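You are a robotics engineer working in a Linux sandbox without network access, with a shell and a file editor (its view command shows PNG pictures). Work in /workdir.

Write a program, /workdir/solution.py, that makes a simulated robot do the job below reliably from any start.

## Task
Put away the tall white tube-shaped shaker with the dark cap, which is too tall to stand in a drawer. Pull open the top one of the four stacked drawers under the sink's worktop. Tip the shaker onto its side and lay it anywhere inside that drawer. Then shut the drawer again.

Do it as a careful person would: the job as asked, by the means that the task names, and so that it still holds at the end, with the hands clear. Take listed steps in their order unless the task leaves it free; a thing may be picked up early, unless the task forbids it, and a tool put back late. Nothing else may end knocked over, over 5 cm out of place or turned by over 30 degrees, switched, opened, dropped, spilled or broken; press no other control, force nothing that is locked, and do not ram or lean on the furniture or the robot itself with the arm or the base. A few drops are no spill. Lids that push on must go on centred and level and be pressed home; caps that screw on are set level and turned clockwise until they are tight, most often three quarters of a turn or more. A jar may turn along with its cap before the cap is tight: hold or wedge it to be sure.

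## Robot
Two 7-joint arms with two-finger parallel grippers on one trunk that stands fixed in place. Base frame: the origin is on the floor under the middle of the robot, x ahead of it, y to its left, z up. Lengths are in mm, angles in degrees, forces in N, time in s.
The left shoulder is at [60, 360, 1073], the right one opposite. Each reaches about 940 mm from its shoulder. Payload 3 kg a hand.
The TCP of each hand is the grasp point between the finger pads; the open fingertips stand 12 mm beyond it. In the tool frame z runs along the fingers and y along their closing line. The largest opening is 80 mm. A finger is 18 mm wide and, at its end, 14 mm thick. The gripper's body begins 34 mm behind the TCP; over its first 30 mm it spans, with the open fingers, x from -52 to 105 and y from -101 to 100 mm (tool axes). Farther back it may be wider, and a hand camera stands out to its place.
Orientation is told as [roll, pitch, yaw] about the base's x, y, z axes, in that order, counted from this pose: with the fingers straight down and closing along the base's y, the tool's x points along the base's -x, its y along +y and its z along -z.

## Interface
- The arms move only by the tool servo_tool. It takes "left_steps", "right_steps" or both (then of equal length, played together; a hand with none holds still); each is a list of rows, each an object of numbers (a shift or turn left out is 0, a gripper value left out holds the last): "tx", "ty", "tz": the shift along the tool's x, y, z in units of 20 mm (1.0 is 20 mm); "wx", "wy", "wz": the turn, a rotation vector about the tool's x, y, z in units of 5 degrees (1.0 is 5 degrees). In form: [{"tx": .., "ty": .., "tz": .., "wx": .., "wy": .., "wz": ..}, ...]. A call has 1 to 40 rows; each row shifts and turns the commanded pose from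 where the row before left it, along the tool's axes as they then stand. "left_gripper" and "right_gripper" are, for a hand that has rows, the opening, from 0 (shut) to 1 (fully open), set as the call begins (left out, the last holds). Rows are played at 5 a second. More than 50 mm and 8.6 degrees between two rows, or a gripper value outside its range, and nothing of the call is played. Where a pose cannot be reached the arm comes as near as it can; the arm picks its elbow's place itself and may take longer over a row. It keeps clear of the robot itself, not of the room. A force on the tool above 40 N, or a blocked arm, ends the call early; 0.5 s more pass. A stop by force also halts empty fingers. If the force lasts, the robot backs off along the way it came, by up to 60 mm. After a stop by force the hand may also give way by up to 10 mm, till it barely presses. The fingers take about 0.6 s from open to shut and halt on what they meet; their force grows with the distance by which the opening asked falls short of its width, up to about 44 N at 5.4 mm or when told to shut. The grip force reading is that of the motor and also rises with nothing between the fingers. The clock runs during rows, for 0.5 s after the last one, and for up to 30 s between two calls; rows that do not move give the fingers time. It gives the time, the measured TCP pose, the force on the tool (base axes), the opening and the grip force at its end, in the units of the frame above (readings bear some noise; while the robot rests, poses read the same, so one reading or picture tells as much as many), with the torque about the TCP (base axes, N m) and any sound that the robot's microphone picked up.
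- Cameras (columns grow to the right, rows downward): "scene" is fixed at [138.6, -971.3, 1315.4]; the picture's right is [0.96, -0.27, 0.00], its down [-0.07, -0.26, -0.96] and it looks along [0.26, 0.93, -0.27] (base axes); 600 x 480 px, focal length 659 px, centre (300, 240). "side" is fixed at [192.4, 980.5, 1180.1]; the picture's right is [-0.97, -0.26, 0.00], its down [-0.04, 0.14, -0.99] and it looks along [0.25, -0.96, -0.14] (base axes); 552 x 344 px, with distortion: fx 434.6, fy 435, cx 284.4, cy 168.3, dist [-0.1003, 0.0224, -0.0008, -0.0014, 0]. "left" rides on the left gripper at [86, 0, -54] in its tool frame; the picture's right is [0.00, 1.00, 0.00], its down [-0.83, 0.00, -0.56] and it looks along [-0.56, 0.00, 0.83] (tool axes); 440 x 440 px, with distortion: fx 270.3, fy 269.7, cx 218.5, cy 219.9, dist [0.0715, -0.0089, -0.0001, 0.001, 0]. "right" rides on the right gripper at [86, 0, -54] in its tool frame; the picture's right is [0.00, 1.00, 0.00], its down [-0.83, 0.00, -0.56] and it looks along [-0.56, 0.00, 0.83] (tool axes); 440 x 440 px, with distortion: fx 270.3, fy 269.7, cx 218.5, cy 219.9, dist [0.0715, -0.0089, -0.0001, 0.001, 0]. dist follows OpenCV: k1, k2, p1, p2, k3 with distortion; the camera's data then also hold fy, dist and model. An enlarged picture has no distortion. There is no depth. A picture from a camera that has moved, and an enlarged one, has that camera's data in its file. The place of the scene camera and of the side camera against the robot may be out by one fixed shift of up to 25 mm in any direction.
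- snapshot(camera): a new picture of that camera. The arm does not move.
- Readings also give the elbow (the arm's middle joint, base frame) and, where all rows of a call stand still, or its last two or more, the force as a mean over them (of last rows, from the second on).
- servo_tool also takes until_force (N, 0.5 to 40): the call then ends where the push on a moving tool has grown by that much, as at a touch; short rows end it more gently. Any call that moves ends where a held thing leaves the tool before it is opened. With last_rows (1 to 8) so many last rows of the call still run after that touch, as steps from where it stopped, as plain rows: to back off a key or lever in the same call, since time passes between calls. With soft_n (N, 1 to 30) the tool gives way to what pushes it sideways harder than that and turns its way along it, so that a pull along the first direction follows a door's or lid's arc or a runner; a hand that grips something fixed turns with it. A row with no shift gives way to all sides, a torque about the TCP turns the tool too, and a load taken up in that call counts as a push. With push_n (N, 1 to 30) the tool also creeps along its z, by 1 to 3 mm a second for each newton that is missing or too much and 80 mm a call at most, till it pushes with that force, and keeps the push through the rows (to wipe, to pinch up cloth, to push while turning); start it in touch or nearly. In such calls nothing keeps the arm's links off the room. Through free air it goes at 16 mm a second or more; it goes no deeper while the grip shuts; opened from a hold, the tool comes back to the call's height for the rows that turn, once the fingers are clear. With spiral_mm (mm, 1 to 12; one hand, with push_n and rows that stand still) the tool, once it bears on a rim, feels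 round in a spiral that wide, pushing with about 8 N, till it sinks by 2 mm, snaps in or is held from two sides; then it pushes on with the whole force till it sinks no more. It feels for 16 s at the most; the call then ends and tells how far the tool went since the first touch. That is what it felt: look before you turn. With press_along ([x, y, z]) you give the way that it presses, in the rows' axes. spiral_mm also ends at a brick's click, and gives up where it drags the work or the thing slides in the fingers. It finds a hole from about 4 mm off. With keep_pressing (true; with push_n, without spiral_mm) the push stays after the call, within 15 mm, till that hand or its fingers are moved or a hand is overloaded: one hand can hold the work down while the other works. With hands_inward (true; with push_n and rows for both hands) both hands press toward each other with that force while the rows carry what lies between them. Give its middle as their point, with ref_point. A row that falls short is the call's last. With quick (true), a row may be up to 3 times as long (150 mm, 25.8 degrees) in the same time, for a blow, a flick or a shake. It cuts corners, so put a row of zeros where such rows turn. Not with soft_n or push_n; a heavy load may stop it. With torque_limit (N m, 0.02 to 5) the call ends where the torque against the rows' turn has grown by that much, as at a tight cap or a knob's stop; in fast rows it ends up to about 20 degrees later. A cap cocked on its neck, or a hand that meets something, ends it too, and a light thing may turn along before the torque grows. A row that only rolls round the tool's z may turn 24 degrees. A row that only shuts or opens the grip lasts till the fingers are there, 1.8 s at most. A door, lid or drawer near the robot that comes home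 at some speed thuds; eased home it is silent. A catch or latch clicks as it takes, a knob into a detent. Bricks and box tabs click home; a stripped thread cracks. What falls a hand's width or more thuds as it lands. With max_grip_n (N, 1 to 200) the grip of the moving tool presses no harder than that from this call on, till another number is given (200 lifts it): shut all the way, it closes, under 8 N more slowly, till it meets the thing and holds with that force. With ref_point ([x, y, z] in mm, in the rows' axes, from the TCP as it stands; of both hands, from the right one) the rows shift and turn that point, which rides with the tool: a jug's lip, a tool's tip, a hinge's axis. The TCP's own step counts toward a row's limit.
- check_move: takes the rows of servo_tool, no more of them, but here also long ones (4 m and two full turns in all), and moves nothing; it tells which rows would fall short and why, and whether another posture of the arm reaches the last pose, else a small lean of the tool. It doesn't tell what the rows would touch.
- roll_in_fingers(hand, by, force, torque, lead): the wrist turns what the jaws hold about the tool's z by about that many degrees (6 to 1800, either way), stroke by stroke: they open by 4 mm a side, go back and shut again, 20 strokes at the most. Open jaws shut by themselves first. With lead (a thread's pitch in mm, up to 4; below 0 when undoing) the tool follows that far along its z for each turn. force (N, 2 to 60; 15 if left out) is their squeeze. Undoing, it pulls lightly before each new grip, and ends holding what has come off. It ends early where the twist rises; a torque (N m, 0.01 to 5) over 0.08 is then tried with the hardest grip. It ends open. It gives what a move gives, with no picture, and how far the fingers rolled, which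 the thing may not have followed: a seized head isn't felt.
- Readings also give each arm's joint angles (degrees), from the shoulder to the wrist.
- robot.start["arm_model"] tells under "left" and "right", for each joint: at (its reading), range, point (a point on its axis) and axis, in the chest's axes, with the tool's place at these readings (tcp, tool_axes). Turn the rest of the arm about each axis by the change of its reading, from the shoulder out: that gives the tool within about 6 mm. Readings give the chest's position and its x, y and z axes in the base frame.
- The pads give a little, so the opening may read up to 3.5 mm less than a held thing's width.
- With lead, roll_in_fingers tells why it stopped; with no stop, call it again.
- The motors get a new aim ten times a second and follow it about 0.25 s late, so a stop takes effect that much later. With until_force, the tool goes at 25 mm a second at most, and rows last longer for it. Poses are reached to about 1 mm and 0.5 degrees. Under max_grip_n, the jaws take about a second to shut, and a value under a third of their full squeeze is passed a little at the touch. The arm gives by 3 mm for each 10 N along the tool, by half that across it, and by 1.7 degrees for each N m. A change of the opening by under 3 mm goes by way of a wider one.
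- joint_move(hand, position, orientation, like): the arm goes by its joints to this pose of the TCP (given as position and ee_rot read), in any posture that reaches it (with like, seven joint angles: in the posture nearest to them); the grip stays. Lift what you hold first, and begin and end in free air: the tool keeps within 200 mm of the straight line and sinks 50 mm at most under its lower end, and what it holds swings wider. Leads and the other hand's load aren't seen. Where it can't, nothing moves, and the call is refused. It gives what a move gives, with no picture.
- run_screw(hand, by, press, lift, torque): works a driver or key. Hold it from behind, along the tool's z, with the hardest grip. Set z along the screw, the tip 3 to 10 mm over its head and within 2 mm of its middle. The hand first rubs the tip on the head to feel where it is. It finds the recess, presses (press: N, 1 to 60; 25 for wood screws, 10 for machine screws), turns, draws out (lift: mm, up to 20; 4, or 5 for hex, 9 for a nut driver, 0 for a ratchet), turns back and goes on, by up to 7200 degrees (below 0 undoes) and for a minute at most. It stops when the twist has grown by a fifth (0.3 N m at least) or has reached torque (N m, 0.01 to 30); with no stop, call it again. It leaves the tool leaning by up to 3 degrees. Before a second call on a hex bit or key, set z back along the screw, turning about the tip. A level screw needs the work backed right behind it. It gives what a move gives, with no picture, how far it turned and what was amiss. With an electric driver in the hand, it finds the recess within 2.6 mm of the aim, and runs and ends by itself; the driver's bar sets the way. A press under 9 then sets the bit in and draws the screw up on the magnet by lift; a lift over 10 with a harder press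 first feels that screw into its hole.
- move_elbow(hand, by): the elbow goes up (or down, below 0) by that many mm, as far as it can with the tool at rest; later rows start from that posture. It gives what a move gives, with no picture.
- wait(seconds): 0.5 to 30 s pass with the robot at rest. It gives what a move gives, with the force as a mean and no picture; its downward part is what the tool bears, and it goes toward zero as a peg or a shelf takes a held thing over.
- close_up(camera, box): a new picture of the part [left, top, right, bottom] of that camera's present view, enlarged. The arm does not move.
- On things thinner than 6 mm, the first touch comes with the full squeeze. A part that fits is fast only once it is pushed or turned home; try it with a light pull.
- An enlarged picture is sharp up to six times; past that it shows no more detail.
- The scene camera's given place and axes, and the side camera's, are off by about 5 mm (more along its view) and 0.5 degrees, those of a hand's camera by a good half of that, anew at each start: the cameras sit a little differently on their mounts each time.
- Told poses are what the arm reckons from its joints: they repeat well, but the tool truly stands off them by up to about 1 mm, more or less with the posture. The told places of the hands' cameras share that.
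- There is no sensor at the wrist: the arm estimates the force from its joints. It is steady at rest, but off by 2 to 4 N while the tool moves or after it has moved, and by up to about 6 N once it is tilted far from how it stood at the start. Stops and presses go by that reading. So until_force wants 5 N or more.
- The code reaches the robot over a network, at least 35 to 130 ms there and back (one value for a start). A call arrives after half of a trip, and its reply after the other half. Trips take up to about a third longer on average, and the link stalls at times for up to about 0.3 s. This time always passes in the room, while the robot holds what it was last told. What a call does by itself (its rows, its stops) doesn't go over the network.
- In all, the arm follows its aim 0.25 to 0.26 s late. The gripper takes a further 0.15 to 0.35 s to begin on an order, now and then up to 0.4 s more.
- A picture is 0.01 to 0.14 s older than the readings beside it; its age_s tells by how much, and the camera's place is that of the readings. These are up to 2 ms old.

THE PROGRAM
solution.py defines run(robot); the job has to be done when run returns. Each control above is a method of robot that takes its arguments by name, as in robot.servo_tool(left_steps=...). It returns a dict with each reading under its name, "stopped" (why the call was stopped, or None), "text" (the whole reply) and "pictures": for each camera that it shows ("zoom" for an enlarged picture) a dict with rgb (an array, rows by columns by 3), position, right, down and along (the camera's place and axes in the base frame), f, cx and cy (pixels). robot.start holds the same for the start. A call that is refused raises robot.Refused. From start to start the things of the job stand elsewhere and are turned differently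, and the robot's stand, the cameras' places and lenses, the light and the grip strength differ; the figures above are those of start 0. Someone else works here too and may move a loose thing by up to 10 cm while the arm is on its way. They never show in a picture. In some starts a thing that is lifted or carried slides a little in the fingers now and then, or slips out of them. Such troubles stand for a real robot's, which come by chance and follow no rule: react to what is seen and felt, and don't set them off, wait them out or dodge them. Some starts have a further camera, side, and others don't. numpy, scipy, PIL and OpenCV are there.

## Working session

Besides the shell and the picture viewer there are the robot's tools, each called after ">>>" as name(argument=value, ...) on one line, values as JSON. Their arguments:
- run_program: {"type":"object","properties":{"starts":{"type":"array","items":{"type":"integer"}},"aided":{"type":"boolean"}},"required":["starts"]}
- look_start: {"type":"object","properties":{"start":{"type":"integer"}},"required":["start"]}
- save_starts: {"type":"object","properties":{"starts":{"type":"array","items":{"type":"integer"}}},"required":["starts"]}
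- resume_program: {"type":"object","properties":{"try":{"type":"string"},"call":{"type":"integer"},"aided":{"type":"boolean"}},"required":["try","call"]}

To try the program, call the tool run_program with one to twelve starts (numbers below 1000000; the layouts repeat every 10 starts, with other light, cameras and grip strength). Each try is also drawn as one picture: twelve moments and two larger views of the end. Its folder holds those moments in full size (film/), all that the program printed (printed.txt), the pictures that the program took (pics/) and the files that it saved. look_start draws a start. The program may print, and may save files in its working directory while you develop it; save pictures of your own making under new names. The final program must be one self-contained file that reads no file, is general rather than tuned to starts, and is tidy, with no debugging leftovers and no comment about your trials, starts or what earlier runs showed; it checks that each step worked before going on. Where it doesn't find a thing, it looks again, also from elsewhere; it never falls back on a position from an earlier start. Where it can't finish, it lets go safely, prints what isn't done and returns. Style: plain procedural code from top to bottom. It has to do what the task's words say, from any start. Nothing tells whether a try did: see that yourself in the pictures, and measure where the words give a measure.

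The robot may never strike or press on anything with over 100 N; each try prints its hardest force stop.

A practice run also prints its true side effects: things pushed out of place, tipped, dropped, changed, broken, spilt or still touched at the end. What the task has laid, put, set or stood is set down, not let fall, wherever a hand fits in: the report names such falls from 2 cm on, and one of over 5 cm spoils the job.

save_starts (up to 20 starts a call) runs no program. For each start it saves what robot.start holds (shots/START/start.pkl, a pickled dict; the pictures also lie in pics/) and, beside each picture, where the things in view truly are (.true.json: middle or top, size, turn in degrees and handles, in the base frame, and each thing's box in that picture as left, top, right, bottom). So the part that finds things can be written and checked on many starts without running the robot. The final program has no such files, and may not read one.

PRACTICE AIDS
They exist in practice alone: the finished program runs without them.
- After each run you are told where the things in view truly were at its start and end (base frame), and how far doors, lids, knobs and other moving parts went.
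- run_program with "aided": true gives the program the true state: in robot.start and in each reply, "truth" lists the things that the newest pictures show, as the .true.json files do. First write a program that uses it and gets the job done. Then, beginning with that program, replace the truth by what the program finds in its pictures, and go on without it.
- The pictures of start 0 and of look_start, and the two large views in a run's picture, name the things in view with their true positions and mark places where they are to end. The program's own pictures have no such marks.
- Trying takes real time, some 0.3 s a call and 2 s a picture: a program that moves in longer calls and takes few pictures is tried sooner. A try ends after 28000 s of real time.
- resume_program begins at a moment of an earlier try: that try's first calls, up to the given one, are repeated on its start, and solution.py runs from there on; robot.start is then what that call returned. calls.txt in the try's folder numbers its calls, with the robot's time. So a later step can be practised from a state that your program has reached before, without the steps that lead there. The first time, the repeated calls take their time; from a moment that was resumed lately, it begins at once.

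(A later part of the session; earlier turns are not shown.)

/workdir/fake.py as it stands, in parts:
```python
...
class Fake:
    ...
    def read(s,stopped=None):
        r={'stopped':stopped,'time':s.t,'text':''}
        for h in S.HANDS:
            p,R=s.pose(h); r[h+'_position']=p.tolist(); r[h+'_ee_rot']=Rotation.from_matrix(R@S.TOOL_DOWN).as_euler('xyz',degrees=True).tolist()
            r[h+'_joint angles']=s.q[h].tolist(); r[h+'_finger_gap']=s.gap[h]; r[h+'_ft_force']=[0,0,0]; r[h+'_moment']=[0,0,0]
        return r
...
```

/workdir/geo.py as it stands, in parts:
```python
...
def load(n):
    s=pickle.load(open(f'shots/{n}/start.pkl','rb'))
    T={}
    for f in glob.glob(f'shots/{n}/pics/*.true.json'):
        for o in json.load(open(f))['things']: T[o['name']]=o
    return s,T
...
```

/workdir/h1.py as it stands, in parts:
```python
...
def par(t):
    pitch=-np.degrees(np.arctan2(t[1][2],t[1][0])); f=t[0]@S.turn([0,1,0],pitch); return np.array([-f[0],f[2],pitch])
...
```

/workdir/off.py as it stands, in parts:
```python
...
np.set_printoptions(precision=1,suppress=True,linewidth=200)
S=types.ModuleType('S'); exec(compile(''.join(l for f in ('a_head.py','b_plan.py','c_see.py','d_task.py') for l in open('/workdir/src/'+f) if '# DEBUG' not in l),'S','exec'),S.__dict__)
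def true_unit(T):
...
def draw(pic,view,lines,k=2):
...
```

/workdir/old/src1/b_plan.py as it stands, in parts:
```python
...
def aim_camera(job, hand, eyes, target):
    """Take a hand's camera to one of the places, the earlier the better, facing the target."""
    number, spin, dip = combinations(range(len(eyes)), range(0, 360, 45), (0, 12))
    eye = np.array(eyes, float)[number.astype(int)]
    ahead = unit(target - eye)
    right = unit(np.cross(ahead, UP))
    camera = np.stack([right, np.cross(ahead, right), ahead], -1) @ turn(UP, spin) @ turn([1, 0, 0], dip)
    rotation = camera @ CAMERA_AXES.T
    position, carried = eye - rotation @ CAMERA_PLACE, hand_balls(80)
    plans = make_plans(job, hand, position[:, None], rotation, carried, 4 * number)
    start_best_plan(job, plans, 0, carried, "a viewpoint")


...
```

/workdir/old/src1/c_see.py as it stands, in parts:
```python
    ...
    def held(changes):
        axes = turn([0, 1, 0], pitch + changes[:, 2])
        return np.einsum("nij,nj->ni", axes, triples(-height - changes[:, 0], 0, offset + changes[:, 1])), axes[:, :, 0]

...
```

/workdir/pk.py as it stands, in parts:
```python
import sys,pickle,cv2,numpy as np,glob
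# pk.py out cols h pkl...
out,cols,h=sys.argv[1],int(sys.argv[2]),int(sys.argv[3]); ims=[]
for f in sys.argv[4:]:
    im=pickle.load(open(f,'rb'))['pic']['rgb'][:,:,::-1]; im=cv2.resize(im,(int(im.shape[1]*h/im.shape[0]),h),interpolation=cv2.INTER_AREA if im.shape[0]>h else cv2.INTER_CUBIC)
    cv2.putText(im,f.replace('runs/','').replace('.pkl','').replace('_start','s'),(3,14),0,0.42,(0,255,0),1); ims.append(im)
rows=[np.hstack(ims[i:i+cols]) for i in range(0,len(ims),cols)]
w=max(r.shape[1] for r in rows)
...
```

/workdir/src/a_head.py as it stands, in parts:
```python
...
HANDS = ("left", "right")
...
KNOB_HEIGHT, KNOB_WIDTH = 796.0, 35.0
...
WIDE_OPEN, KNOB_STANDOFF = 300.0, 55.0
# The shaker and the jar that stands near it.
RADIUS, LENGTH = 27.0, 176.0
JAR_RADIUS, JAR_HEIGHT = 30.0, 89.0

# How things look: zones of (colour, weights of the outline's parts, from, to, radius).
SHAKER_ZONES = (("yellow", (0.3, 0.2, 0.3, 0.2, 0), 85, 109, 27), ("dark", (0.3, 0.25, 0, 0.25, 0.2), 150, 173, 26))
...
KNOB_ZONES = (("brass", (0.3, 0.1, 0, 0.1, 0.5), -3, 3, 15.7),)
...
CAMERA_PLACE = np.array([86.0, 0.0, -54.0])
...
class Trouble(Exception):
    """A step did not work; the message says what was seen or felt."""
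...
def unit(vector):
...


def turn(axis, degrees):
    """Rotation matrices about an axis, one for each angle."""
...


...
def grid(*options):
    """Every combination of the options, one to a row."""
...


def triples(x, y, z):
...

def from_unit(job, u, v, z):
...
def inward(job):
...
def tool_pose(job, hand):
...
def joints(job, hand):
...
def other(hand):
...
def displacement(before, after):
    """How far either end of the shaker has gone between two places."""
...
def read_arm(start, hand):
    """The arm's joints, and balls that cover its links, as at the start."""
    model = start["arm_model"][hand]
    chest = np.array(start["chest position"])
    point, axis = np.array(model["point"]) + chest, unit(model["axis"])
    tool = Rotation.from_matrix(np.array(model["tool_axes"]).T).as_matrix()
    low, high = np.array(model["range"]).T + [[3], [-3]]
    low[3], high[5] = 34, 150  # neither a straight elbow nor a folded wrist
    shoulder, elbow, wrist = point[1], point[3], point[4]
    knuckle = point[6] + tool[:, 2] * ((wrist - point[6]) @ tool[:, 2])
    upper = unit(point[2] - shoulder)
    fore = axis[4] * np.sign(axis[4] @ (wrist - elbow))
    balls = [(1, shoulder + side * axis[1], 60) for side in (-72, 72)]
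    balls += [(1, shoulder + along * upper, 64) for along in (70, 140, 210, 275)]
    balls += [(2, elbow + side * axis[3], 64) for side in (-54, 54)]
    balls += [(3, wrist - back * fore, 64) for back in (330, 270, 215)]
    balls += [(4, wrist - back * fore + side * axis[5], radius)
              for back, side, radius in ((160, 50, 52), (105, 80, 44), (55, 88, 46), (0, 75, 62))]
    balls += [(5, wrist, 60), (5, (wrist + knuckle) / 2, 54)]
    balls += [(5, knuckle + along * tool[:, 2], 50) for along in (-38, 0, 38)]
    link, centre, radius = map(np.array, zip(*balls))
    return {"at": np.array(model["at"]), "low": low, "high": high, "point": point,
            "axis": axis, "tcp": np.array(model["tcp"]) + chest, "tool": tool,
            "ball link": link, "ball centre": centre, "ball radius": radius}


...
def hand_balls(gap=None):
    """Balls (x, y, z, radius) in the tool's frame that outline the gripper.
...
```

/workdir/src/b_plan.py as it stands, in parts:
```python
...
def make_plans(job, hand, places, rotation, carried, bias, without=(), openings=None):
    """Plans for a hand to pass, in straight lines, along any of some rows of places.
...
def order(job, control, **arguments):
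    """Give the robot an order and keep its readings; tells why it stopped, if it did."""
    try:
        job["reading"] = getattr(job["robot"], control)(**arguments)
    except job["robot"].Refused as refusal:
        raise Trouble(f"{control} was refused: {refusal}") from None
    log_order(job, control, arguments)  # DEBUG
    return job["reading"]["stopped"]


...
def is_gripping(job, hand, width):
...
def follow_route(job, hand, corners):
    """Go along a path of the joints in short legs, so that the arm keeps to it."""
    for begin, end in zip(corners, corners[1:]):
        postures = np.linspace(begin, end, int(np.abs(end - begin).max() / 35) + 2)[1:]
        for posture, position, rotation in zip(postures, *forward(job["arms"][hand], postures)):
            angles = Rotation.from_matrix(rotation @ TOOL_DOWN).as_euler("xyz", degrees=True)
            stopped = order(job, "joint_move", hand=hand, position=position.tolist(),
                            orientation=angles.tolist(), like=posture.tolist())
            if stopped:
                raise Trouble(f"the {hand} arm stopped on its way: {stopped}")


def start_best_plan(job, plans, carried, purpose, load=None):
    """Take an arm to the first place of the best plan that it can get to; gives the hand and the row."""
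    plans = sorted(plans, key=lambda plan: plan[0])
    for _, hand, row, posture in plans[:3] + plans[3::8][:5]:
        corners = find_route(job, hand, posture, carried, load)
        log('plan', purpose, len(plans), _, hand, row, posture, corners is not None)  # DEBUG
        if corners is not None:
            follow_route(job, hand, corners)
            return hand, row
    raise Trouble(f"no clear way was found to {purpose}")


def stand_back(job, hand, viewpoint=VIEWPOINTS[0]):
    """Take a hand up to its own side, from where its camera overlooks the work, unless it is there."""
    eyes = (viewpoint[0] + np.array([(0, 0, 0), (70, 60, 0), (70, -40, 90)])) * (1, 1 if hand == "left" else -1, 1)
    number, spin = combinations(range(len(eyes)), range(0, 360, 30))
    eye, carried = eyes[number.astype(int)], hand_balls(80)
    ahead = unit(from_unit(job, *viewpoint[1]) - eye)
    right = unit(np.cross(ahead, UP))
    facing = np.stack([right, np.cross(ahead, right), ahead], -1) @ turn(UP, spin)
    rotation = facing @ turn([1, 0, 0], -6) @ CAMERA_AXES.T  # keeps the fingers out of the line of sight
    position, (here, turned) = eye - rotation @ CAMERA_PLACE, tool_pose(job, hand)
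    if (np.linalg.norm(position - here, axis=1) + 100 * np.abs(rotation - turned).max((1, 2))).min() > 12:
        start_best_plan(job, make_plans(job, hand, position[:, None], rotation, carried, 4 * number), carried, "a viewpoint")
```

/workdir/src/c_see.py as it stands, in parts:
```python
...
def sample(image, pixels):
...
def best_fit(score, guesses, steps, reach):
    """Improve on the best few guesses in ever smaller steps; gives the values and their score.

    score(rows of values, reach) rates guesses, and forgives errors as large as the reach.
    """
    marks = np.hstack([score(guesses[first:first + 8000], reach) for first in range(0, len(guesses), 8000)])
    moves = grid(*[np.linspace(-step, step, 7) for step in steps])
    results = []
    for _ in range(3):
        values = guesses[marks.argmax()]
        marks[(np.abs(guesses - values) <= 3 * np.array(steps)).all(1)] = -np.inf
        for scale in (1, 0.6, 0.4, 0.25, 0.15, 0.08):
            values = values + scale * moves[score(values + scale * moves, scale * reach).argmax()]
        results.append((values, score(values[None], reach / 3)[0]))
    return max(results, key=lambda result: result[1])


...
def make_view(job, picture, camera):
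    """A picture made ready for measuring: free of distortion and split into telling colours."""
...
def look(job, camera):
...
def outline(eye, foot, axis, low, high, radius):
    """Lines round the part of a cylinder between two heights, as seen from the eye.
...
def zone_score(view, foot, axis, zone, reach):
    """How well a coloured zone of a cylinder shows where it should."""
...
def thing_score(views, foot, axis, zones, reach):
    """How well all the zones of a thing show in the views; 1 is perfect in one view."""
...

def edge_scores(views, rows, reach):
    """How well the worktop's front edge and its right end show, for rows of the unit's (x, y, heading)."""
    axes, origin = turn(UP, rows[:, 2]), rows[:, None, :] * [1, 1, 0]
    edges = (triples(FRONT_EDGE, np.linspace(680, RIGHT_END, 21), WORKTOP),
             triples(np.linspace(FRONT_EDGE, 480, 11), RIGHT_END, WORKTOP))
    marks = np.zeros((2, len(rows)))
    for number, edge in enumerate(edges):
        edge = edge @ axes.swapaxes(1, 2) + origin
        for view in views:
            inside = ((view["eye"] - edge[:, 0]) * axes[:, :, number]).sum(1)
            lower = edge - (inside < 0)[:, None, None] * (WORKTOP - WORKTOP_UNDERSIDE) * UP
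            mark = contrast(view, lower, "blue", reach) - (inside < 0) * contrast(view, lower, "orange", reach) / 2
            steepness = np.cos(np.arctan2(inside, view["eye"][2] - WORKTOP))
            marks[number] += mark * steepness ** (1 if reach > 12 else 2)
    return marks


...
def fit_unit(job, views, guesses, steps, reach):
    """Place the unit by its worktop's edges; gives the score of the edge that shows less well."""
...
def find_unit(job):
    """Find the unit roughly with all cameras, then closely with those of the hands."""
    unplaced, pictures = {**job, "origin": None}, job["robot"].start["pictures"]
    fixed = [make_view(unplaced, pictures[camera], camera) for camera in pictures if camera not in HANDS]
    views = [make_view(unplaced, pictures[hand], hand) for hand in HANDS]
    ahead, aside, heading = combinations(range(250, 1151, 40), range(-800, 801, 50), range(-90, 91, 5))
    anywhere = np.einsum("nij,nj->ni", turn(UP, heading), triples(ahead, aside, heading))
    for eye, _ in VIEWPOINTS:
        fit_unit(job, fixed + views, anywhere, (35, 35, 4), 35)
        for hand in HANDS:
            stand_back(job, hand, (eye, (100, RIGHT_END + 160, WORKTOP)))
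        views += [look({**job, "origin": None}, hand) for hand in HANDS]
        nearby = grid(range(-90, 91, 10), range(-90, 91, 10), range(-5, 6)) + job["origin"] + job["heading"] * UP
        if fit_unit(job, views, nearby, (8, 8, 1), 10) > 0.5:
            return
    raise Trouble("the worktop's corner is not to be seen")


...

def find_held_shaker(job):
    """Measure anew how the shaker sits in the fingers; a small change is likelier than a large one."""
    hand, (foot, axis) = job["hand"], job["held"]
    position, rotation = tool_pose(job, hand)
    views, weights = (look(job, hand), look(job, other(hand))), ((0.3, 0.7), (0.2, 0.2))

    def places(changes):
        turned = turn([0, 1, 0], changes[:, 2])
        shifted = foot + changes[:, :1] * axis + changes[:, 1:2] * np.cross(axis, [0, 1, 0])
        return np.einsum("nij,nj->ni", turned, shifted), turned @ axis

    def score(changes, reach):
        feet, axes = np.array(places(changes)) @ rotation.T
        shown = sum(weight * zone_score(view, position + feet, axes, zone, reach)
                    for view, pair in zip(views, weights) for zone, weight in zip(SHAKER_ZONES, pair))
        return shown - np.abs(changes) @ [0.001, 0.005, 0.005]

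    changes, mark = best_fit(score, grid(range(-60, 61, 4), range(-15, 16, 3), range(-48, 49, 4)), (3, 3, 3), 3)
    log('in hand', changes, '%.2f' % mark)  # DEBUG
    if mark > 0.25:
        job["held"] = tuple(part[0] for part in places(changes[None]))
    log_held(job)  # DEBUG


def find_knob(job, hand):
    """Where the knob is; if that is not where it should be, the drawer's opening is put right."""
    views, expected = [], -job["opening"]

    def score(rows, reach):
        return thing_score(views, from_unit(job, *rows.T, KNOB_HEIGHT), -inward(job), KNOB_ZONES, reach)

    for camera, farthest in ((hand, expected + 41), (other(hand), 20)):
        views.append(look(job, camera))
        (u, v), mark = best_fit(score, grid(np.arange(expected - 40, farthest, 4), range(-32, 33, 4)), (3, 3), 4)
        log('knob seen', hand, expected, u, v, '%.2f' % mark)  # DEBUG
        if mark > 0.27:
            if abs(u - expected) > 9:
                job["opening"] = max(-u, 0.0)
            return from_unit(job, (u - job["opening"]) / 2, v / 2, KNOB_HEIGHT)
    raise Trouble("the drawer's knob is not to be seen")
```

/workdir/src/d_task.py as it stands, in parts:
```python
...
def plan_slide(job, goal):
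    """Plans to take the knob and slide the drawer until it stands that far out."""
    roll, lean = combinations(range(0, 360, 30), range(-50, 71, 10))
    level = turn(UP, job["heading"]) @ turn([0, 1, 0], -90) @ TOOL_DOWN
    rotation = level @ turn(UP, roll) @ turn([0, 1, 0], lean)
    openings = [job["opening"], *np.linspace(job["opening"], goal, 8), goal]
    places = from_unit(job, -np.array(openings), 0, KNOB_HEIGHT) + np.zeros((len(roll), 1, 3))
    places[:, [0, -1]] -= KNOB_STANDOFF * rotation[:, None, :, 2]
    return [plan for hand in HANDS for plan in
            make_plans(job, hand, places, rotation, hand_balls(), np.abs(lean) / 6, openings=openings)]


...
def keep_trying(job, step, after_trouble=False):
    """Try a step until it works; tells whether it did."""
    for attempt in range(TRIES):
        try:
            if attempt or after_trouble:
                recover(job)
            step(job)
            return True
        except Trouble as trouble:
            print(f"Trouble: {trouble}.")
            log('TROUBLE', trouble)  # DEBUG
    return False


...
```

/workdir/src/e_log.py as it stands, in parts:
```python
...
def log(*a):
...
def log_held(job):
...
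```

```bash
cd /workdir && cp -r src old/src2 && python3 - <<'EOF'
import re
def sub(f, a, b, n=1):
    s=open(f).read(); assert s.count(a)>=1, (f,a); open(f,'w').write(s.replace(a,b) if n==0 else s.replace(a,b,n))
A,B,C,D=['src/'+x for x in ('a_head.py','b_plan.py','c_see.py','d_task.py')]
sub(A,'''    low[3], high[5] = 34, 150  # neither a straight elbow nor a folded wrist
''','''    low[3], high[3], high[5] = 34, 145, 150  # the elbow neither straight nor folded, and the wrist not folded
''')
sub(A,'''RADIUS, LENGTH = 27.0, 176.0
''','''RADIUS, LENGTH = 27.0, 176.0
PRINT_BOUNDS = (85, 109, 122, 150, 175)
''')
sub(B,'''    try:
        job["reading"] = getattr(job["robot"], control)(**arguments)
    except job["robot"].Refused as refusal:
        raise Trouble(f"{control} was refused: {refusal}") from None
''','''    job["reading"] = getattr(job["robot"], control)(**arguments)
''')
sub(B,'''    """Go along a path of the joints in short legs, so that the arm keeps to it."""
''','''    """Go along a path of the joints in short legs, so that the arm keeps to it; False if a leg is refused."""
''')
sub(B,'''            stopped = order(job, "joint_move", hand=hand, position=position.tolist(),
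                            orientation=angles.tolist(), like=posture.tolist())
            if stopped:
                raise Trouble(f"the {hand} arm stopped on its way: {stopped}")
''','''            try:
                stopped = order(job, "joint_move", hand=hand, position=position.tolist(),
                                orientation=angles.tolist(), like=posture.tolist())
            except job["robot"].Refused:
                log('REFUSED', joints(job, hand), posture)  # DEBUG
                return False
            if stopped:
                raise Trouble(f"the {hand} arm stopped on its way: {stopped}")
    return True
''')
sub(B,'''        if corners is not None:
            follow_route(job, hand, corners)
            return hand, row
''','''        if corners is not None and follow_route(job, hand, corners):
            return hand, row
''')
sub(B,'''        start_best_plan(job, make_plans(job, hand, position[:, None], rotation, carried, 4 * number), carried, "a viewpoint")
''','''        plans = make_plans(job, hand, position[:, None], rotation, carried, 4 * number)
        start_best_plan(job, plans, carried, "a viewpoint")
''')
sub(C,'''        if fit_unit(job, views, nearby, (8, 8, 1), 10) > 0.5:''','''        if fit_unit(job, views, nearby, (8, 8, 1), 10) > 0.85:''')
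sub(C,'''def edge_scores(views, rows, reach):''','''def shading_score(view, feet, axes):
    """The share of a close view's light and dark that the shaker's parts account for, in each of these places."""
    pixels = grid(*[np.arange(5, size, 10) for size in view["dark"].shape[::-1]])
    pixels = pixels[sample(view["depth"], pixels[None])[0] > 70]
    shade = sample(cv2.blur(view["dark"], (5, 5)), pixels[None])[0]
    rays = unit(triples(*pixels.T, 1) @ np.linalg.inv(view["matrix"]).T).astype(np.float32)
    eyes, axes = (view["eye"] - feet).astype(np.float32), axes.astype(np.float32)
    height, climb = (eyes * axes).sum(1, keepdims=True), axes @ rays.T
    slant, nearing = 1 - climb ** 2 + 1e-6, height * climb - eyes @ rays.T
    chord = nearing ** 2 - slant * ((eyes ** 2).sum(1, keepdims=True) - height ** 2 - (RADIUS - 0.5) ** 2)
    entry, leaving = (height + climb * (nearing + side * np.sqrt(np.abs(chord))) / slant for side in (-1, 1))
    hit = (chord > 0) & (nearing > 0) & (np.minimum(entry, leaving) < LENGTH)
    kinds = len(PRINT_BOUNDS) + 2
    part = (hit * (np.digitize(entry, PRINT_BOUNDS) + 1) + kinds * np.arange(len(feet))[:, None]).ravel()
    sums = np.bincount(part, np.tile(unit(shade - shade.mean()), len(feet)), kinds * len(feet))
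    return (sums ** 2 / (np.bincount(part, minlength=len(sums)) + 3)).reshape(-1, kinds).sum(1)


def edge_scores(views, rows, reach):''')
sub(C,'''    marks = np.hstack([score(guesses[first:first + 8000], reach) for first in range(0, len(guesses), 8000)])''',
'''    marks = np.hstack([score(guesses[first:first + 3000], reach) for first in range(0, len(guesses), 3000)])''')
s=open(C).read(); i=s.index('def find_held_shaker'); 
s=s[:i]+'''def find_held_shaker(job):
    """Measure anew how the shaker sits in the fingers; a small change is likelier than a large one."""
    hand, (foot, axis) = job["hand"], job["held"]
    if not is_gripping(job, hand, 2 * RADIUS):
        raise Trouble("the shaker slipped out of the fingers")
    position, rotation = tool_pose(job, hand)
    views, weights = (look(job, hand), look(job, other(hand))), ((0.3, 0.7), (0.2, 0.2))
    before = np.array([-foot @ axis, foot @ np.cross(axis, [0, 1, 0]), 0])

    def places(rows):
        """Rows are the grip's height on the shaker, its distance from the axis, and a turn between the pads."""
        axes = turn([0, 1, 0], rows[:, 2]) @ axis
        return rows[:, 1:2] * np.cross(axes, [0, 1, 0]) - rows[:, :1] * axes, axes

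    def score(rows, reach):
        feet, axes = np.array(places(rows)) @ rotation.T
        edges = sum(weight * zone_score(view, position + feet, axes, zone, reach)
                    for view, pair in zip(views, weights) for zone, weight in zip(SHAKER_ZONES, pair))
        shading = shading_score(views[0], position + feet, axes)
        return edges + 1.5 * shading - np.abs(rows - before) @ [0.001, 0.005, 0.005]

    values, mark = best_fit(score, grid(range(50, 161, 4), range(-12, 13, 3), range(-48, 49, 4)), (3, 3, 3), 3)
    log('in hand', before, values, '%.2f' % mark)  # DEBUG
    job["held"] = tuple(part[0] for part in places(values[None]))
    log_held(job)  # DEBUG


def find_knob(job, hand):
    """Where the knob is; if that is clearly not where it should be, the drawer's opening is put right."""
    views, expected = [], -job["opening"]

    def score(rows, reach):
        doubt = np.minimum(np.linalg.norm(rows - [expected, 0], axis=1) / 100, 0.2)
        return thing_score(views, from_unit(job, *rows.T, KNOB_HEIGHT), -inward(job), KNOB_ZONES, reach) - doubt

    for camera, farthest, needed in ((hand, expected + 41, 0.3), (other(hand), 20, 0.2)):
        views.append(look(job, camera))
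        (u, v), mark = best_fit(score, grid(np.arange(expected - 40, farthest, 4), range(-24, 25, 4)), (3, 3), 4)
        log('knob seen', hand, expected, u, v, '%.2f' % mark)  # DEBUG
        if mark > needed:
            if abs(u - expected) > 9:
                job["opening"] = max(-u, 0.0)
            return from_unit(job, (u - job["opening"]) / 2, v / 2, KNOB_HEIGHT)
    raise Trouble("the drawer's knob is not to be seen")
'''
open(C,'w').write(s)
sub(D,'''    return [plan for hand in HANDS for plan in
            make_plans(job, hand, places, rotation, hand_balls(), np.abs(lean) / 6, openings=openings)]
''','''    facing = rotation @ unit([0, 0, KNOB_STANDOFF] - CAMERA_PLACE) @ inward(job)
    bias = np.abs(lean) / 6 + 20 * np.maximum(0.5 - facing, 0)  # seen edge on, the knob is hard to make out
    return [plan for hand in HANDS
            for plan in make_plans(job, hand, places, rotation, hand_balls(), bias, openings=openings)]
''')
sub(D,'''        except Trouble as trouble:''','''        except (Trouble, job["robot"].Refused) as trouble:''')
EOF
cat > h5.py <<'EOF'
from off import *
D=pickle.load(open('v/held.pkl','rb'))
import h1
E=[]
for d in D:
    for prior in ('start','near'):
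        raw=copy.deepcopy(d['raw']); j=raw[0][2]; hand=raw[0][1]
        views={c:S.make_view(jj,p,c) for p,c,jj in raw}
        S.look=lambda job,c: views[c]
        S.is_gripping=lambda *a: True
        j['hand']=hand; t=d['truth']; tp=h1.par(t)
        f,a=h1.places(np.array([[85,2,0. if prior=='start' else tp[2]]])) ; j['held']=(f[0],a[0])
        t0=time.time(); S.find_held_shaker(j); e=h1.par(j['held'])-tp; E.append(e)
        if S.displacement(j['held'],t)>7: print(d['name'],prior,tp,e,'%.1f'%S.displacement(j['held'],t),'%.1fs'%(time.time()-t0))
E=np.array(E); print(len(E),E.mean(0),E.std(0),abs(E).max(0))
EOF
python3 h5.py
```

```text
011_start31/19_left start [121.9   0.8   0.1] [  2.7  -8.8 -13.5] 37.7 1.0s
011_start31/19_left near [121.9   0.8   0.1] [  3.4  -8.6 -13.7] 38.2 0.9s
011_start31/21_left start [121.5   0.9  -0.2] [ 0.5 -6.7 -7. ] 21.7 0.9s
011_start31/21_left near [121.5   0.9  -0.2] [ 0.4 -7.3 -7.7] 23.6 0.9s
011_start32/19_left start [89.1  3.8  0.3] [ 3.2 -3.  -3.2] 8.9 0.8s
011_start33/19_left start [89.6  4.7 -0. ] [ 2.4 -3.5 -3.7] 9.7 0.7s
011_start33/19_left near [89.6  4.7 -0. ] [ 2.4 -3.5 -3.7] 9.7 0.7s
011_start35/17_left start [116.2   2.5   0.6] [-5.3 -3.6  0.5] 8.1 1.0s
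011_start35/17_left near [116.2   2.5   0.6] [-5.4 -3.4  0.7] 7.9 0.8s
011_start35/19_left start [116.5   2.1   0.6] [2.2 4.4 6.2] 18.0 0.8s
011_start35/19_left near [116.5   2.1   0.6] [ 0.7 -2.9 -2.8] 10.1 1.0s
011_start38/19_right start [120.    3.7  12.1] [20.6 -1.9  3.8] 21.4 0.9s
011_start38/19_right near [120.    3.7  12.1] [-32.5   2.1   4.9] 34.6 0.9s
011_start39/21_left start [115.1   3.7  -0.5] [  3.   -6.8 -10.1] 27.6 1.0s
011_start39/25_left start [113.8   4.5   8.3] [ 3.6 -2.9 -3.2] 10.2 0.8s
011_start39/25_left near [113.8   4.5   8.3] [ 3.3 -2.8 -2.9] 9.5 0.8s
011_start39/27_left start [117.3   5.7  16.2] [5.1 0.6 3. ] 8.3 1.0s
011_start39/27_left near [117.3   5.7  16.2] [ 2.  -3.8 -4.3] 12.9 0.8s
006_start2/09_log_left near [90.8  2.8  0.5] [ 2.7 -2.8 -2.9] 8.0 1.0s
007_start10/10_log_left start [85.3  9.7  0.5] [ 4.3 -5.2 -8.4] 18.7 0.9s
007_start10/10_log_left near [85.3  9.7  0.5] [ 4.5 -5.8 -9. ] 20.2 0.8s
007_start18/11_log_right start [122.1   1.    5.6] [-0.1 -6.2 -5.6] 18.2 0.9s
007_start18/11_log_right near [122.1   1.    5.6] [-3.4 -4.7 -7.8] 21.4 1.0s
92 [ 0.3 -2.  -1.7] [4.4 2.  3. ] [32.5  8.8 13.7]
```

```bash
cd /workdir && ls runs/011_start38/*.pkl | tr '\n' ' '; python3 pk.py v/h.png 4 400 runs/011_start31/19_left.pkl runs/011_start31/20_right.pkl runs/011_start31/21_left.pkl runs/011_start31/22_right.pkl runs/011_start38/17_right.pkl runs/011_start38/18_left.pkl runs/011_start38/19_right.pkl runs/011_start38/20_left.pkl && echo ok
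```

```text
runs/011_start38/01_scene.pkl runs/011_start38/02_side.pkl runs/011_start38/03_left.pkl runs/011_start38/04_right.pkl runs/011_start38/05_left.pkl runs/011_start38/06_right.pkl runs/011_start38/07_left.pkl runs/011_start38/08_right.pkl runs/011_start38/09_right.pkl runs/011_start38/10_right.pkl runs/011_start38/11_left.pkl runs/011_start38/12_left.pkl runs/011_start38/13_left.pkl runs/011_start38/14_right.pkl runs/011_start38/15_right.pkl runs/011_start38/16_left.pkl runs/011_start38/17_right.pkl runs/011_start38/18_left.pkl runs/011_start38/19_right.pkl runs/011_start38/20_left.pkl runs/011_start38/21_right.pkl runs/011_start38/22_left.pkl runs/011_start38/23_right.pkl runs/011_start38/24_left.pkl runs/011_start38/25_right.pkl runs/011_start38/26_left.pkl runs/011_start38/27_right.pkl runs/011_start38/28_left.pkl runs/011_start38/29_right.pkl runs/011_start38/30_left.pkl ok
```

View /workdir/v/h.png

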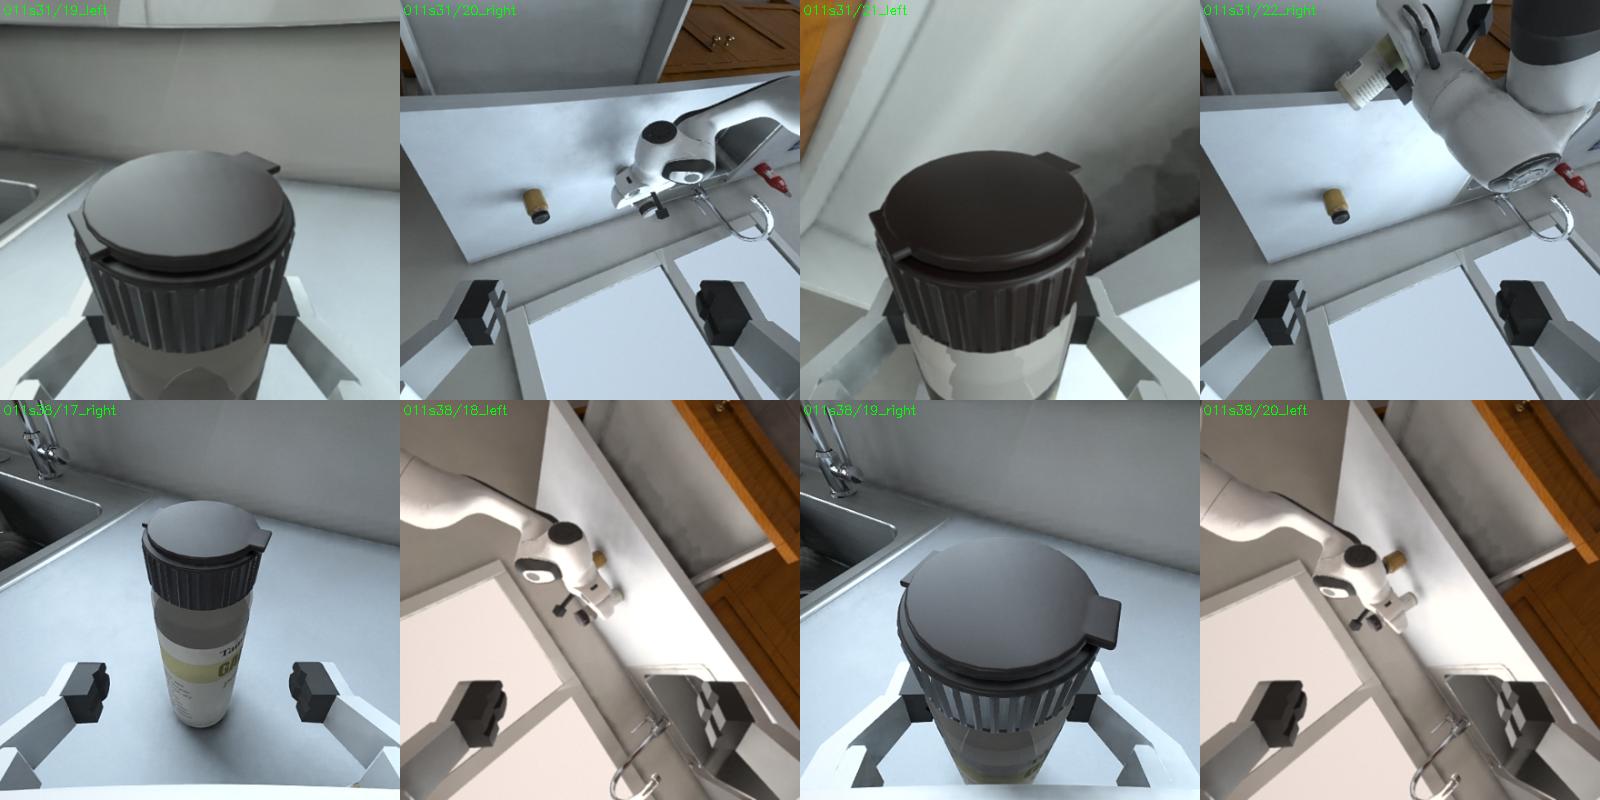

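```bash
cd /workdir && cat > h6.py <<'EOF'
from off import *
import h1
D=pickle.load(open('v/held.pkl','rb'))
CASES=[]
for d in D:
    raw=copy.deepcopy(d['raw']); CASES.append((d,[S.make_view(jj,p,c) for p,c,jj in raw],h1.par(d['truth']),(d['pose'][1]@d['truth'][1])[2]>0.7))
def scorer(d,views,ws=1.5):
    P,R=d['pose']
    def sc(c,r):
        ft,ax=h1.places(c); ft,ax=P+ft@R.T,ax@R.T
        return sum(w*S.zone_score(v,ft,ax,z,r) for v,p in zip(views,((.3,.7),(.2,.2))) for z,w in zip(S.SHAKER_ZONES,p))+ws*S.shading_score(views[0],ft,ax)
    return sc
if __name__=='__main__':
    rng=np.random.default_rng(0)
    for d,views,t,up in CASES:
        sc=scorer(d,views)
        if up:
            out=[]
            for do in (-3,0,3):
                G=S.grid(t[0]+np.arange(-36,37,1.5),[t[1]+do],[t[2]]); m=sc(G,2); out.append(G[m.argmax(),0]-t[0])
            print('up ',d['name'],t,out)
        else:
            G=S.grid(range(50,161,4),range(0,16,3),range(-48,49,4))
            f=lambda c,r: sc(c,r)-np.abs(c-[t[0]-20,2,0])@[.001,.005,.003]-.03*np.maximum(1-c[:,1],0)
            a,m=S.best_fit(f,G,(3,3,3),3); print('tip',d['name'],t,a-t,'%.2f'%m)
EOF
python3 h6.py | sort
```

```text
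tip 005_start0/09_log_left [90.2  1.9 -0.7] [-1.   1.3  2. ] 1.58
tip 006_start1/10_log_left [89.9  1.7 -0.8] [ 1.7 -1.1 -0.6] 1.39
tip 006_start2/09_log_left [90.8  2.8  0.5] [-0.  -2.8 -0.9] 1.29
tip 006_start3/10_log_left [89.4  2.9  0.7] [-0.6 -2.  -1. ] 1.32
tip 006_start4/10_log_left [90.1  0.6 -0.3] [-0.  -1.  -0.5] 1.32
tip 006_start5/09_log_left [90.2  0.4 -0.1] [-0.4 -1.   0.5] 1.27
tip 006_start6/09_log_left [88.5  1.8 -0.1] [ 2.5  0.  -0.9] 1.25
tip 006_start7/10_log_left [110.8  -0.2  -0.3] [ 1.   0.5 -1.3] 1.46
tip 006_start8/11_log_right [119.    2.4   6.2] [-1.4 -0.6 -2.5] 1.36
tip 006_start9/09_log_left [90.   2.5 -0.1] [-1.8 -1.6  1.3] 1.20
tip 007_start10/10_log_left [85.3  9.7  0.5] [ 0.7 -1.9 -1.9] 1.09
tip 007_start11/10_log_left [89.6  1.  -0. ] [ 0.1 -1.4 -0.1] 1.40
tip 007_start12/09_log_left [91.2  1.6 -0. ] [ 0.5 -1.1 -1.3] 1.46
tip 007_start13/10_log_left [88.5  1.4  0.2] [ 1.6 -0.8 -0.7] 1.25
tip 007_start14/10_log_left [90.   1.  -0.1] [ 0.5 -0.8 -0.9] 1.24
tip 007_start15/09_log_left [90.8  1.3 -0.1] [ 1.3 -1.  -0.3] 1.61
tip 007_start16/09_log_left [91.4  2.4 -0.7] [-3.1 -1.7  0.7] 1.63
tip 007_start17/10_log_left [89.6  2.4  0. ] [ 1.4 -2.5 -1.9] 1.51
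tip 007_start18/11_log_right [122.1   1.    5.6] [-1.3  0.  -2.3] 1.35
tip 007_start19/09_log_left [89.1  1.  -0.2] [-0.3 -2.4 -0.8] 1.45
tip 010_start20/21_left [89.9  2.7  0.2] [ 0.1 -1.8 -1. ] 1.80
tip 010_start28/25_left [90.8  2.7  0.1] [-1.1 -1.6 -0.3] 1.74
tip 011_start30/23_left [90.1  4.3  0.2] [ 0.6 -0.5 -1.4] 1.31
tip 011_start31/21_left [121.5   0.9  -0.2] [ 7.  10.8 21.7] 1.38
tip 011_start32/19_left [89.1  3.8  0.3] [ 3.2 -3.  -3.2] 1.37
tip 011_start33/21_left [91.3  6.9  2.5] [-0.3 -0.7 -0.2] 1.36
tip 011_start34/23_left [92.5  3.5 -0.2] [-0.9 -0.4 -0.7] 1.58
tip 011_start35/19_left [116.5   2.1   0.6] [2.2 4.4 6.2] 1.47
tip 011_start36/19_left [89.1  3.1  0.4] [ 0.1 -1.7 -1.2] 1.84
tip 011_start37/21_left [118.6   6.7   7.1] [ 1.  -0.7 -1.1] 1.58
tip 011_start37/23_left [120.    6.8  13.8] [-1.2 -1.4 -0.6] 1.51
tip 011_start39/23_left [113.8   4.3   2.2] [ 0.6 -1.5 -1.2] 1.20
tip 011_start39/25_left [113.8   4.5   8.3] [ 9.3  8.5 13.9] 1.01
tip 011_start39/27_left [117.3   5.7  16.2] [ 2.6 -2.6 -2.1] 1.03
up  010_start20/19_left [89.5  3.3  0.6] [np.float64(-1.5), np.float64(-1.5), np.float64(3.0)]
up  010_start28/23_left [90.4  3.9  0. ] [np.float64(0.0), np.float64(0.0), np.float64(1.5)]
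up  011_start30/21_left [89.5  3.4  0. ] [np.float64(0.0), np.float64(1.5), np.float64(1.5)]
up  011_start31/19_left [121.9   0.8   0.1] [np.float64(-6.0), np.float64(-3.0), np.float64(6.0)]
up  011_start32/17_left [90.1  3.  -0. ] [np.float64(-1.5), np.float64(0.0), np.float64(0.0)]
up  011_start33/19_left [89.6  4.7 -0. ] [np.float64(0.0), np.float64(3.0), np.float64(6.0)]
up  011_start34/21_left [90.3  4.3 -0.3] [np.float64(-3.0), np.float64(3.0), np.float64(3.0)]
up  011_start35/17_left [116.2   2.5   0.6] [np.float64(-6.0), np.float64(3.0), np.float64(4.5)]
up  011_start36/17_left [90.1  2.6 -0. ] [np.float64(-1.5), np.float64(0.0), np.float64(1.5)]
up  011_start37/19_left [110.9   3.1  -0. ] [np.float64(-3.0), np.float64(1.5), np.float64(6.0)]
up  011_start38/19_right [120.    3.7  12.1] [np.float64(31.5), np.float64(0.0), np.float64(-10.5)]
up  011_start39/21_left [115.1   3.7  -0.5] [np.float64(-3.0), np.float64(0.0), np.float64(7.5)]
```

```bash
cd /workdir && cat > h7.py <<'EOF'
from h6 import *
ims=[]
for d,views,t,up in CASES:
    if d['name'] in ('011_start31/21_left','011_start39/25_left','011_start36/19_left','011_start35/19_left'):
        P,R=d['pose']; ft,ax=P+R@d['truth'][0],R@d['truth'][1]
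        L=S.outline(views[0]['eye'],ft[None],ax[None],150,173,26)+S.outline(views[0]['eye'],ft[None],ax[None],85,109,27)
        ims.append(draw(d['raw'][0][0],views[0],L,k=2)[160:])
cv2.imwrite('v/h.png',np.vstack([np.hstack(ims[:2]),np.hstack(ims[2:])]))
EOF
python3 h7.py && echo ok
```

```text
ok
```

View /workdir/v/h.png

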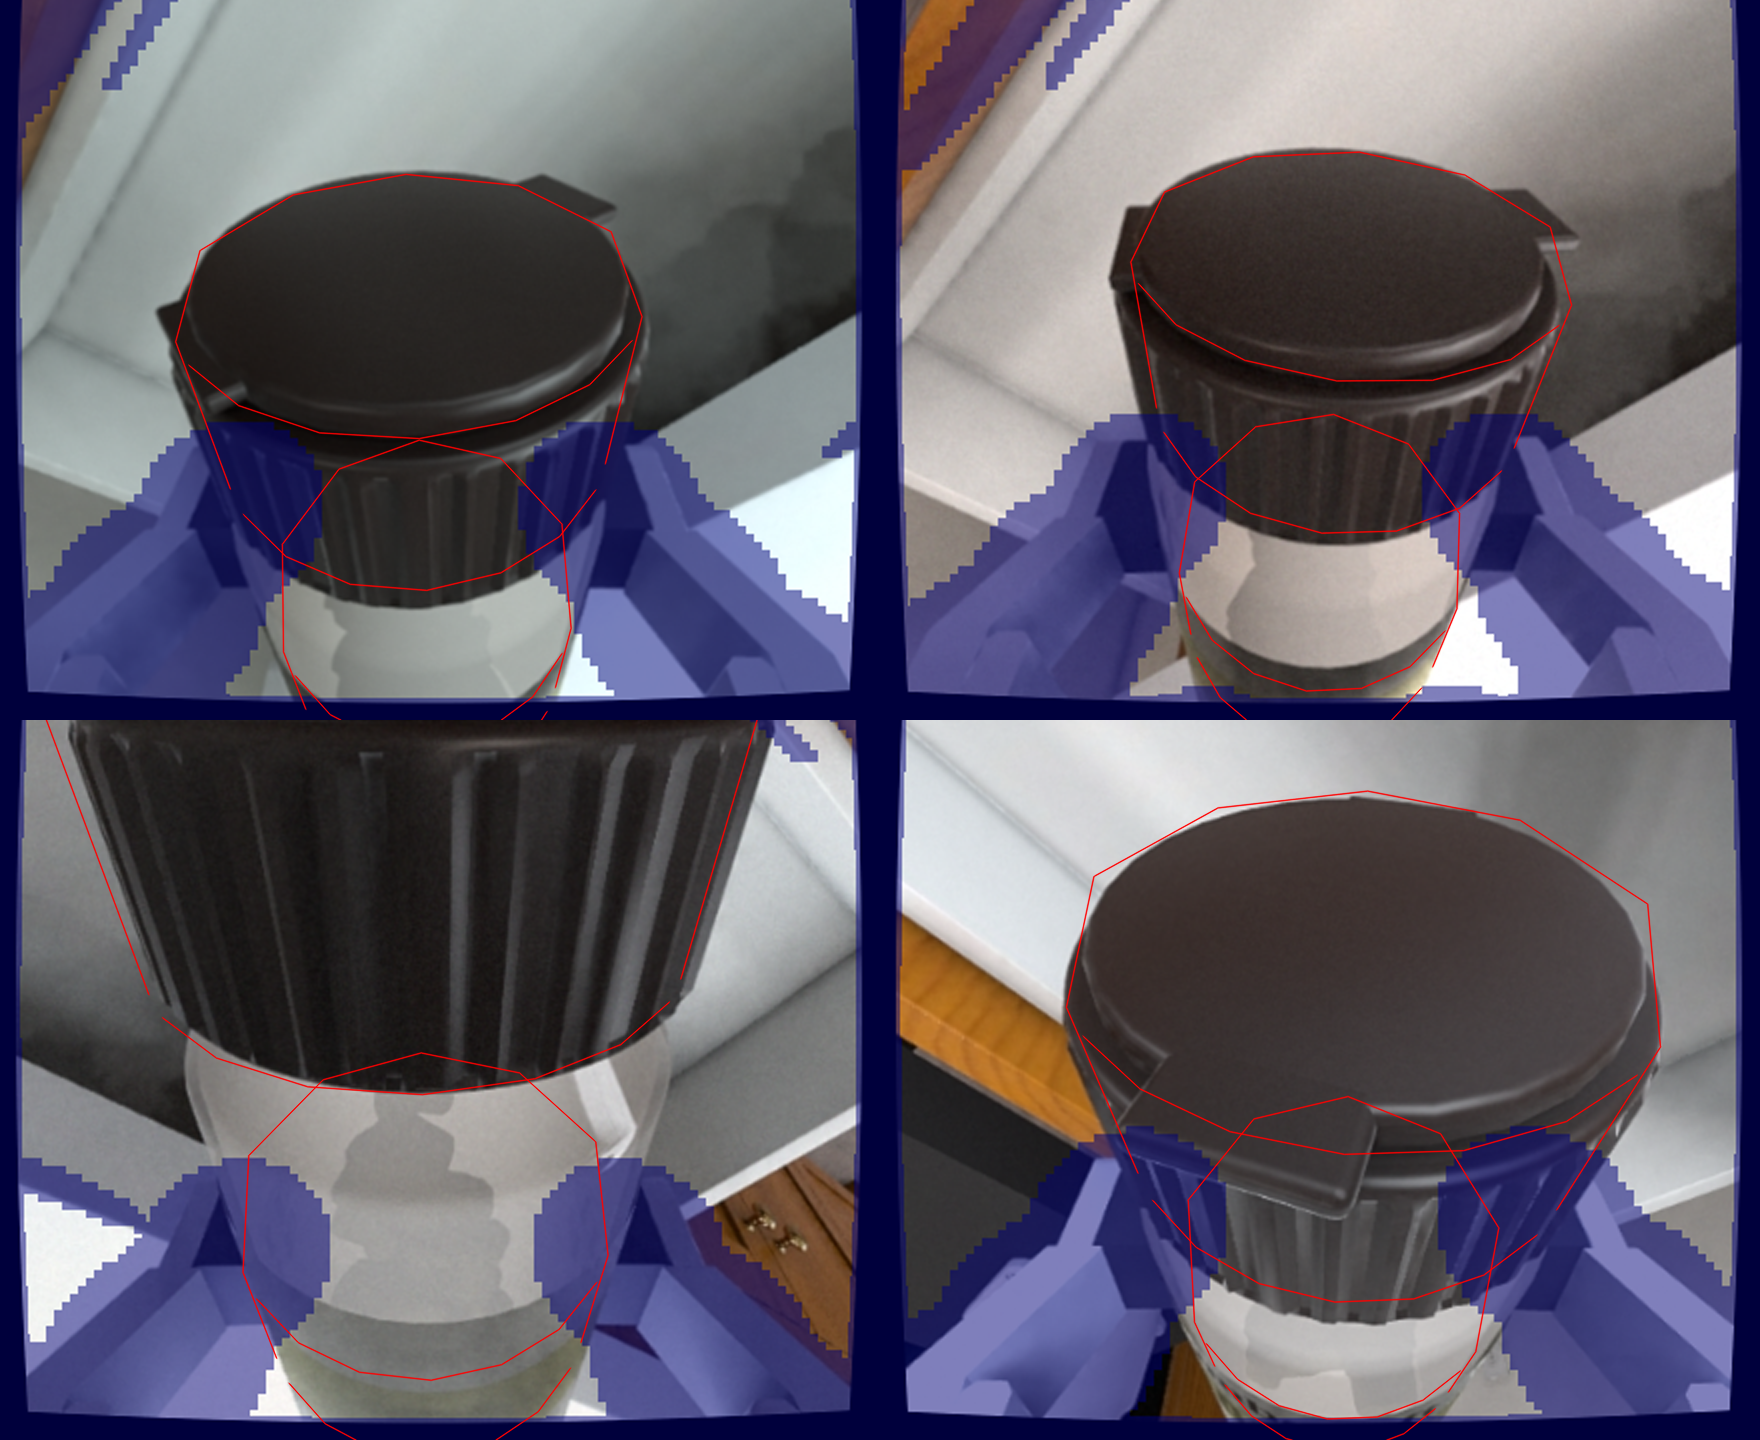

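```bash
cd /workdir && cat > h8.py <<'EOF'
from h6 import *
def ev(lo,hi,rad,blo,bhi,R,ws=1.5,pp=.003):
    Y,C=S.SHAKER_ZONES; S.SHAKER_ZONES=(Y,C[:2]+(lo,hi,rad)); S.PRINT_BOUNDS=(85,109,122,blo,bhi); S.RADIUS=R+.5
    E=[];U=[]
    for d,views,t,up in CASES:
        sc=scorer(d,views,ws)
        if up:
            for do in (-3,0,3):
                G=S.grid(t[0]+np.arange(-36,37,1.5),[t[1]+do],[t[2]]); m=sc(G,2); U.append(G[m.argmax(),0]-t[0])
            continue
        G=S.grid(t[0]+np.arange(-12,13,4),range(0,16,3),range(-24,37,4))
        f=lambda c,r: sc(c,r)-np.abs(c-[t[0]-20,2,0])@[.001,.005,pp]-.03*np.maximum(1-c[:,1],0)
        a,m=S.best_fit(f,G,(3,3,3),3); E.append(a-t)
    E=np.array(E); print((lo,hi,rad,blo,bhi,R,ws,pp),'mean',E.mean(0),'sd',E.std(0),'max',abs(E).max(0),'up',np.round([np.mean(U),np.std(U),np.abs(U).max()],1),flush=True)
for a in sys.argv[1:]: ev(*eval(a))
EOF
python3 h8.py 150,173,26,150,175,26.5 149,172,26.5,149,173,26.5 149,171,27,149,172,27 150,172,27,150,172,27 &
python3 h8.py 148,172,26,148,173,26 149,173,26.5,149,174,26.5 149,172,26.5,149,172,26.5,1.5,.006 149,172,26.5,149,172,26.5,3,.006; wait
```

```text
(148, 172, 26, 148, 173, 26, 1.5, 0.003) mean [-1.1 -0.9 -0.3] sd [1.7 2.4 4.1] max [ 3.9 11.2 22.2] up [-0.3  6.9 36. ]
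(150, 173, 26, 150, 175, 26.5, 1.5, 0.003) mean [ 0.3 -0.9 -0.2] sd [1.6 2.1 3.7] max [ 4.7  9.6 19.9] up [ 1.2  6.3 31.5]
(149, 173, 26.5, 149, 174, 26.5, 1.5, 0.003) mean [ 0.8 -0.6 -1.1] sd [2.1 2.7 4.7] max [ 6.5 11.6 21.9] up [ 0.3  7.2 31.5]
(149, 172, 26.5, 149, 173, 26.5, 1.5, 0.003) mean [ 0.2 -0.3 -0.2] sd [2.1 2.7 4.7] max [ 5.2 11.6 21.9] up [-0.5  5.9 27. ]
(149, 172, 26.5, 149, 172, 26.5, 1.5, 0.006) mean [ 0.2 -0.9 -1.3] sd [1.8 1.  1.2] max [5.2 4.  3.3] up [-0.2  6.  27. ]
(149, 171, 27, 149, 172, 27, 1.5, 0.003) mean [ 0.9 -0.2 -1.3] sd [2.6 2.6 4.5] max [ 8.1 11.9 21.6] up [-1.4  6.1 25.5]
(149, 172, 26.5, 149, 172, 26.5, 3, 0.006) mean [ 0.5 -1.  -1.6] sd [1.9 1.1 1. ] max [4.4 4.5 4.4] up [-3.8  7.  34.5]
(150, 172, 27, 150, 172, 27, 1.5, 0.003) mean [ 1.7 -0.7 -1.7] sd [2.  2.5 4.5] max [ 8.  11.9 21.6] up [-0.5  6.2 27. ]
```

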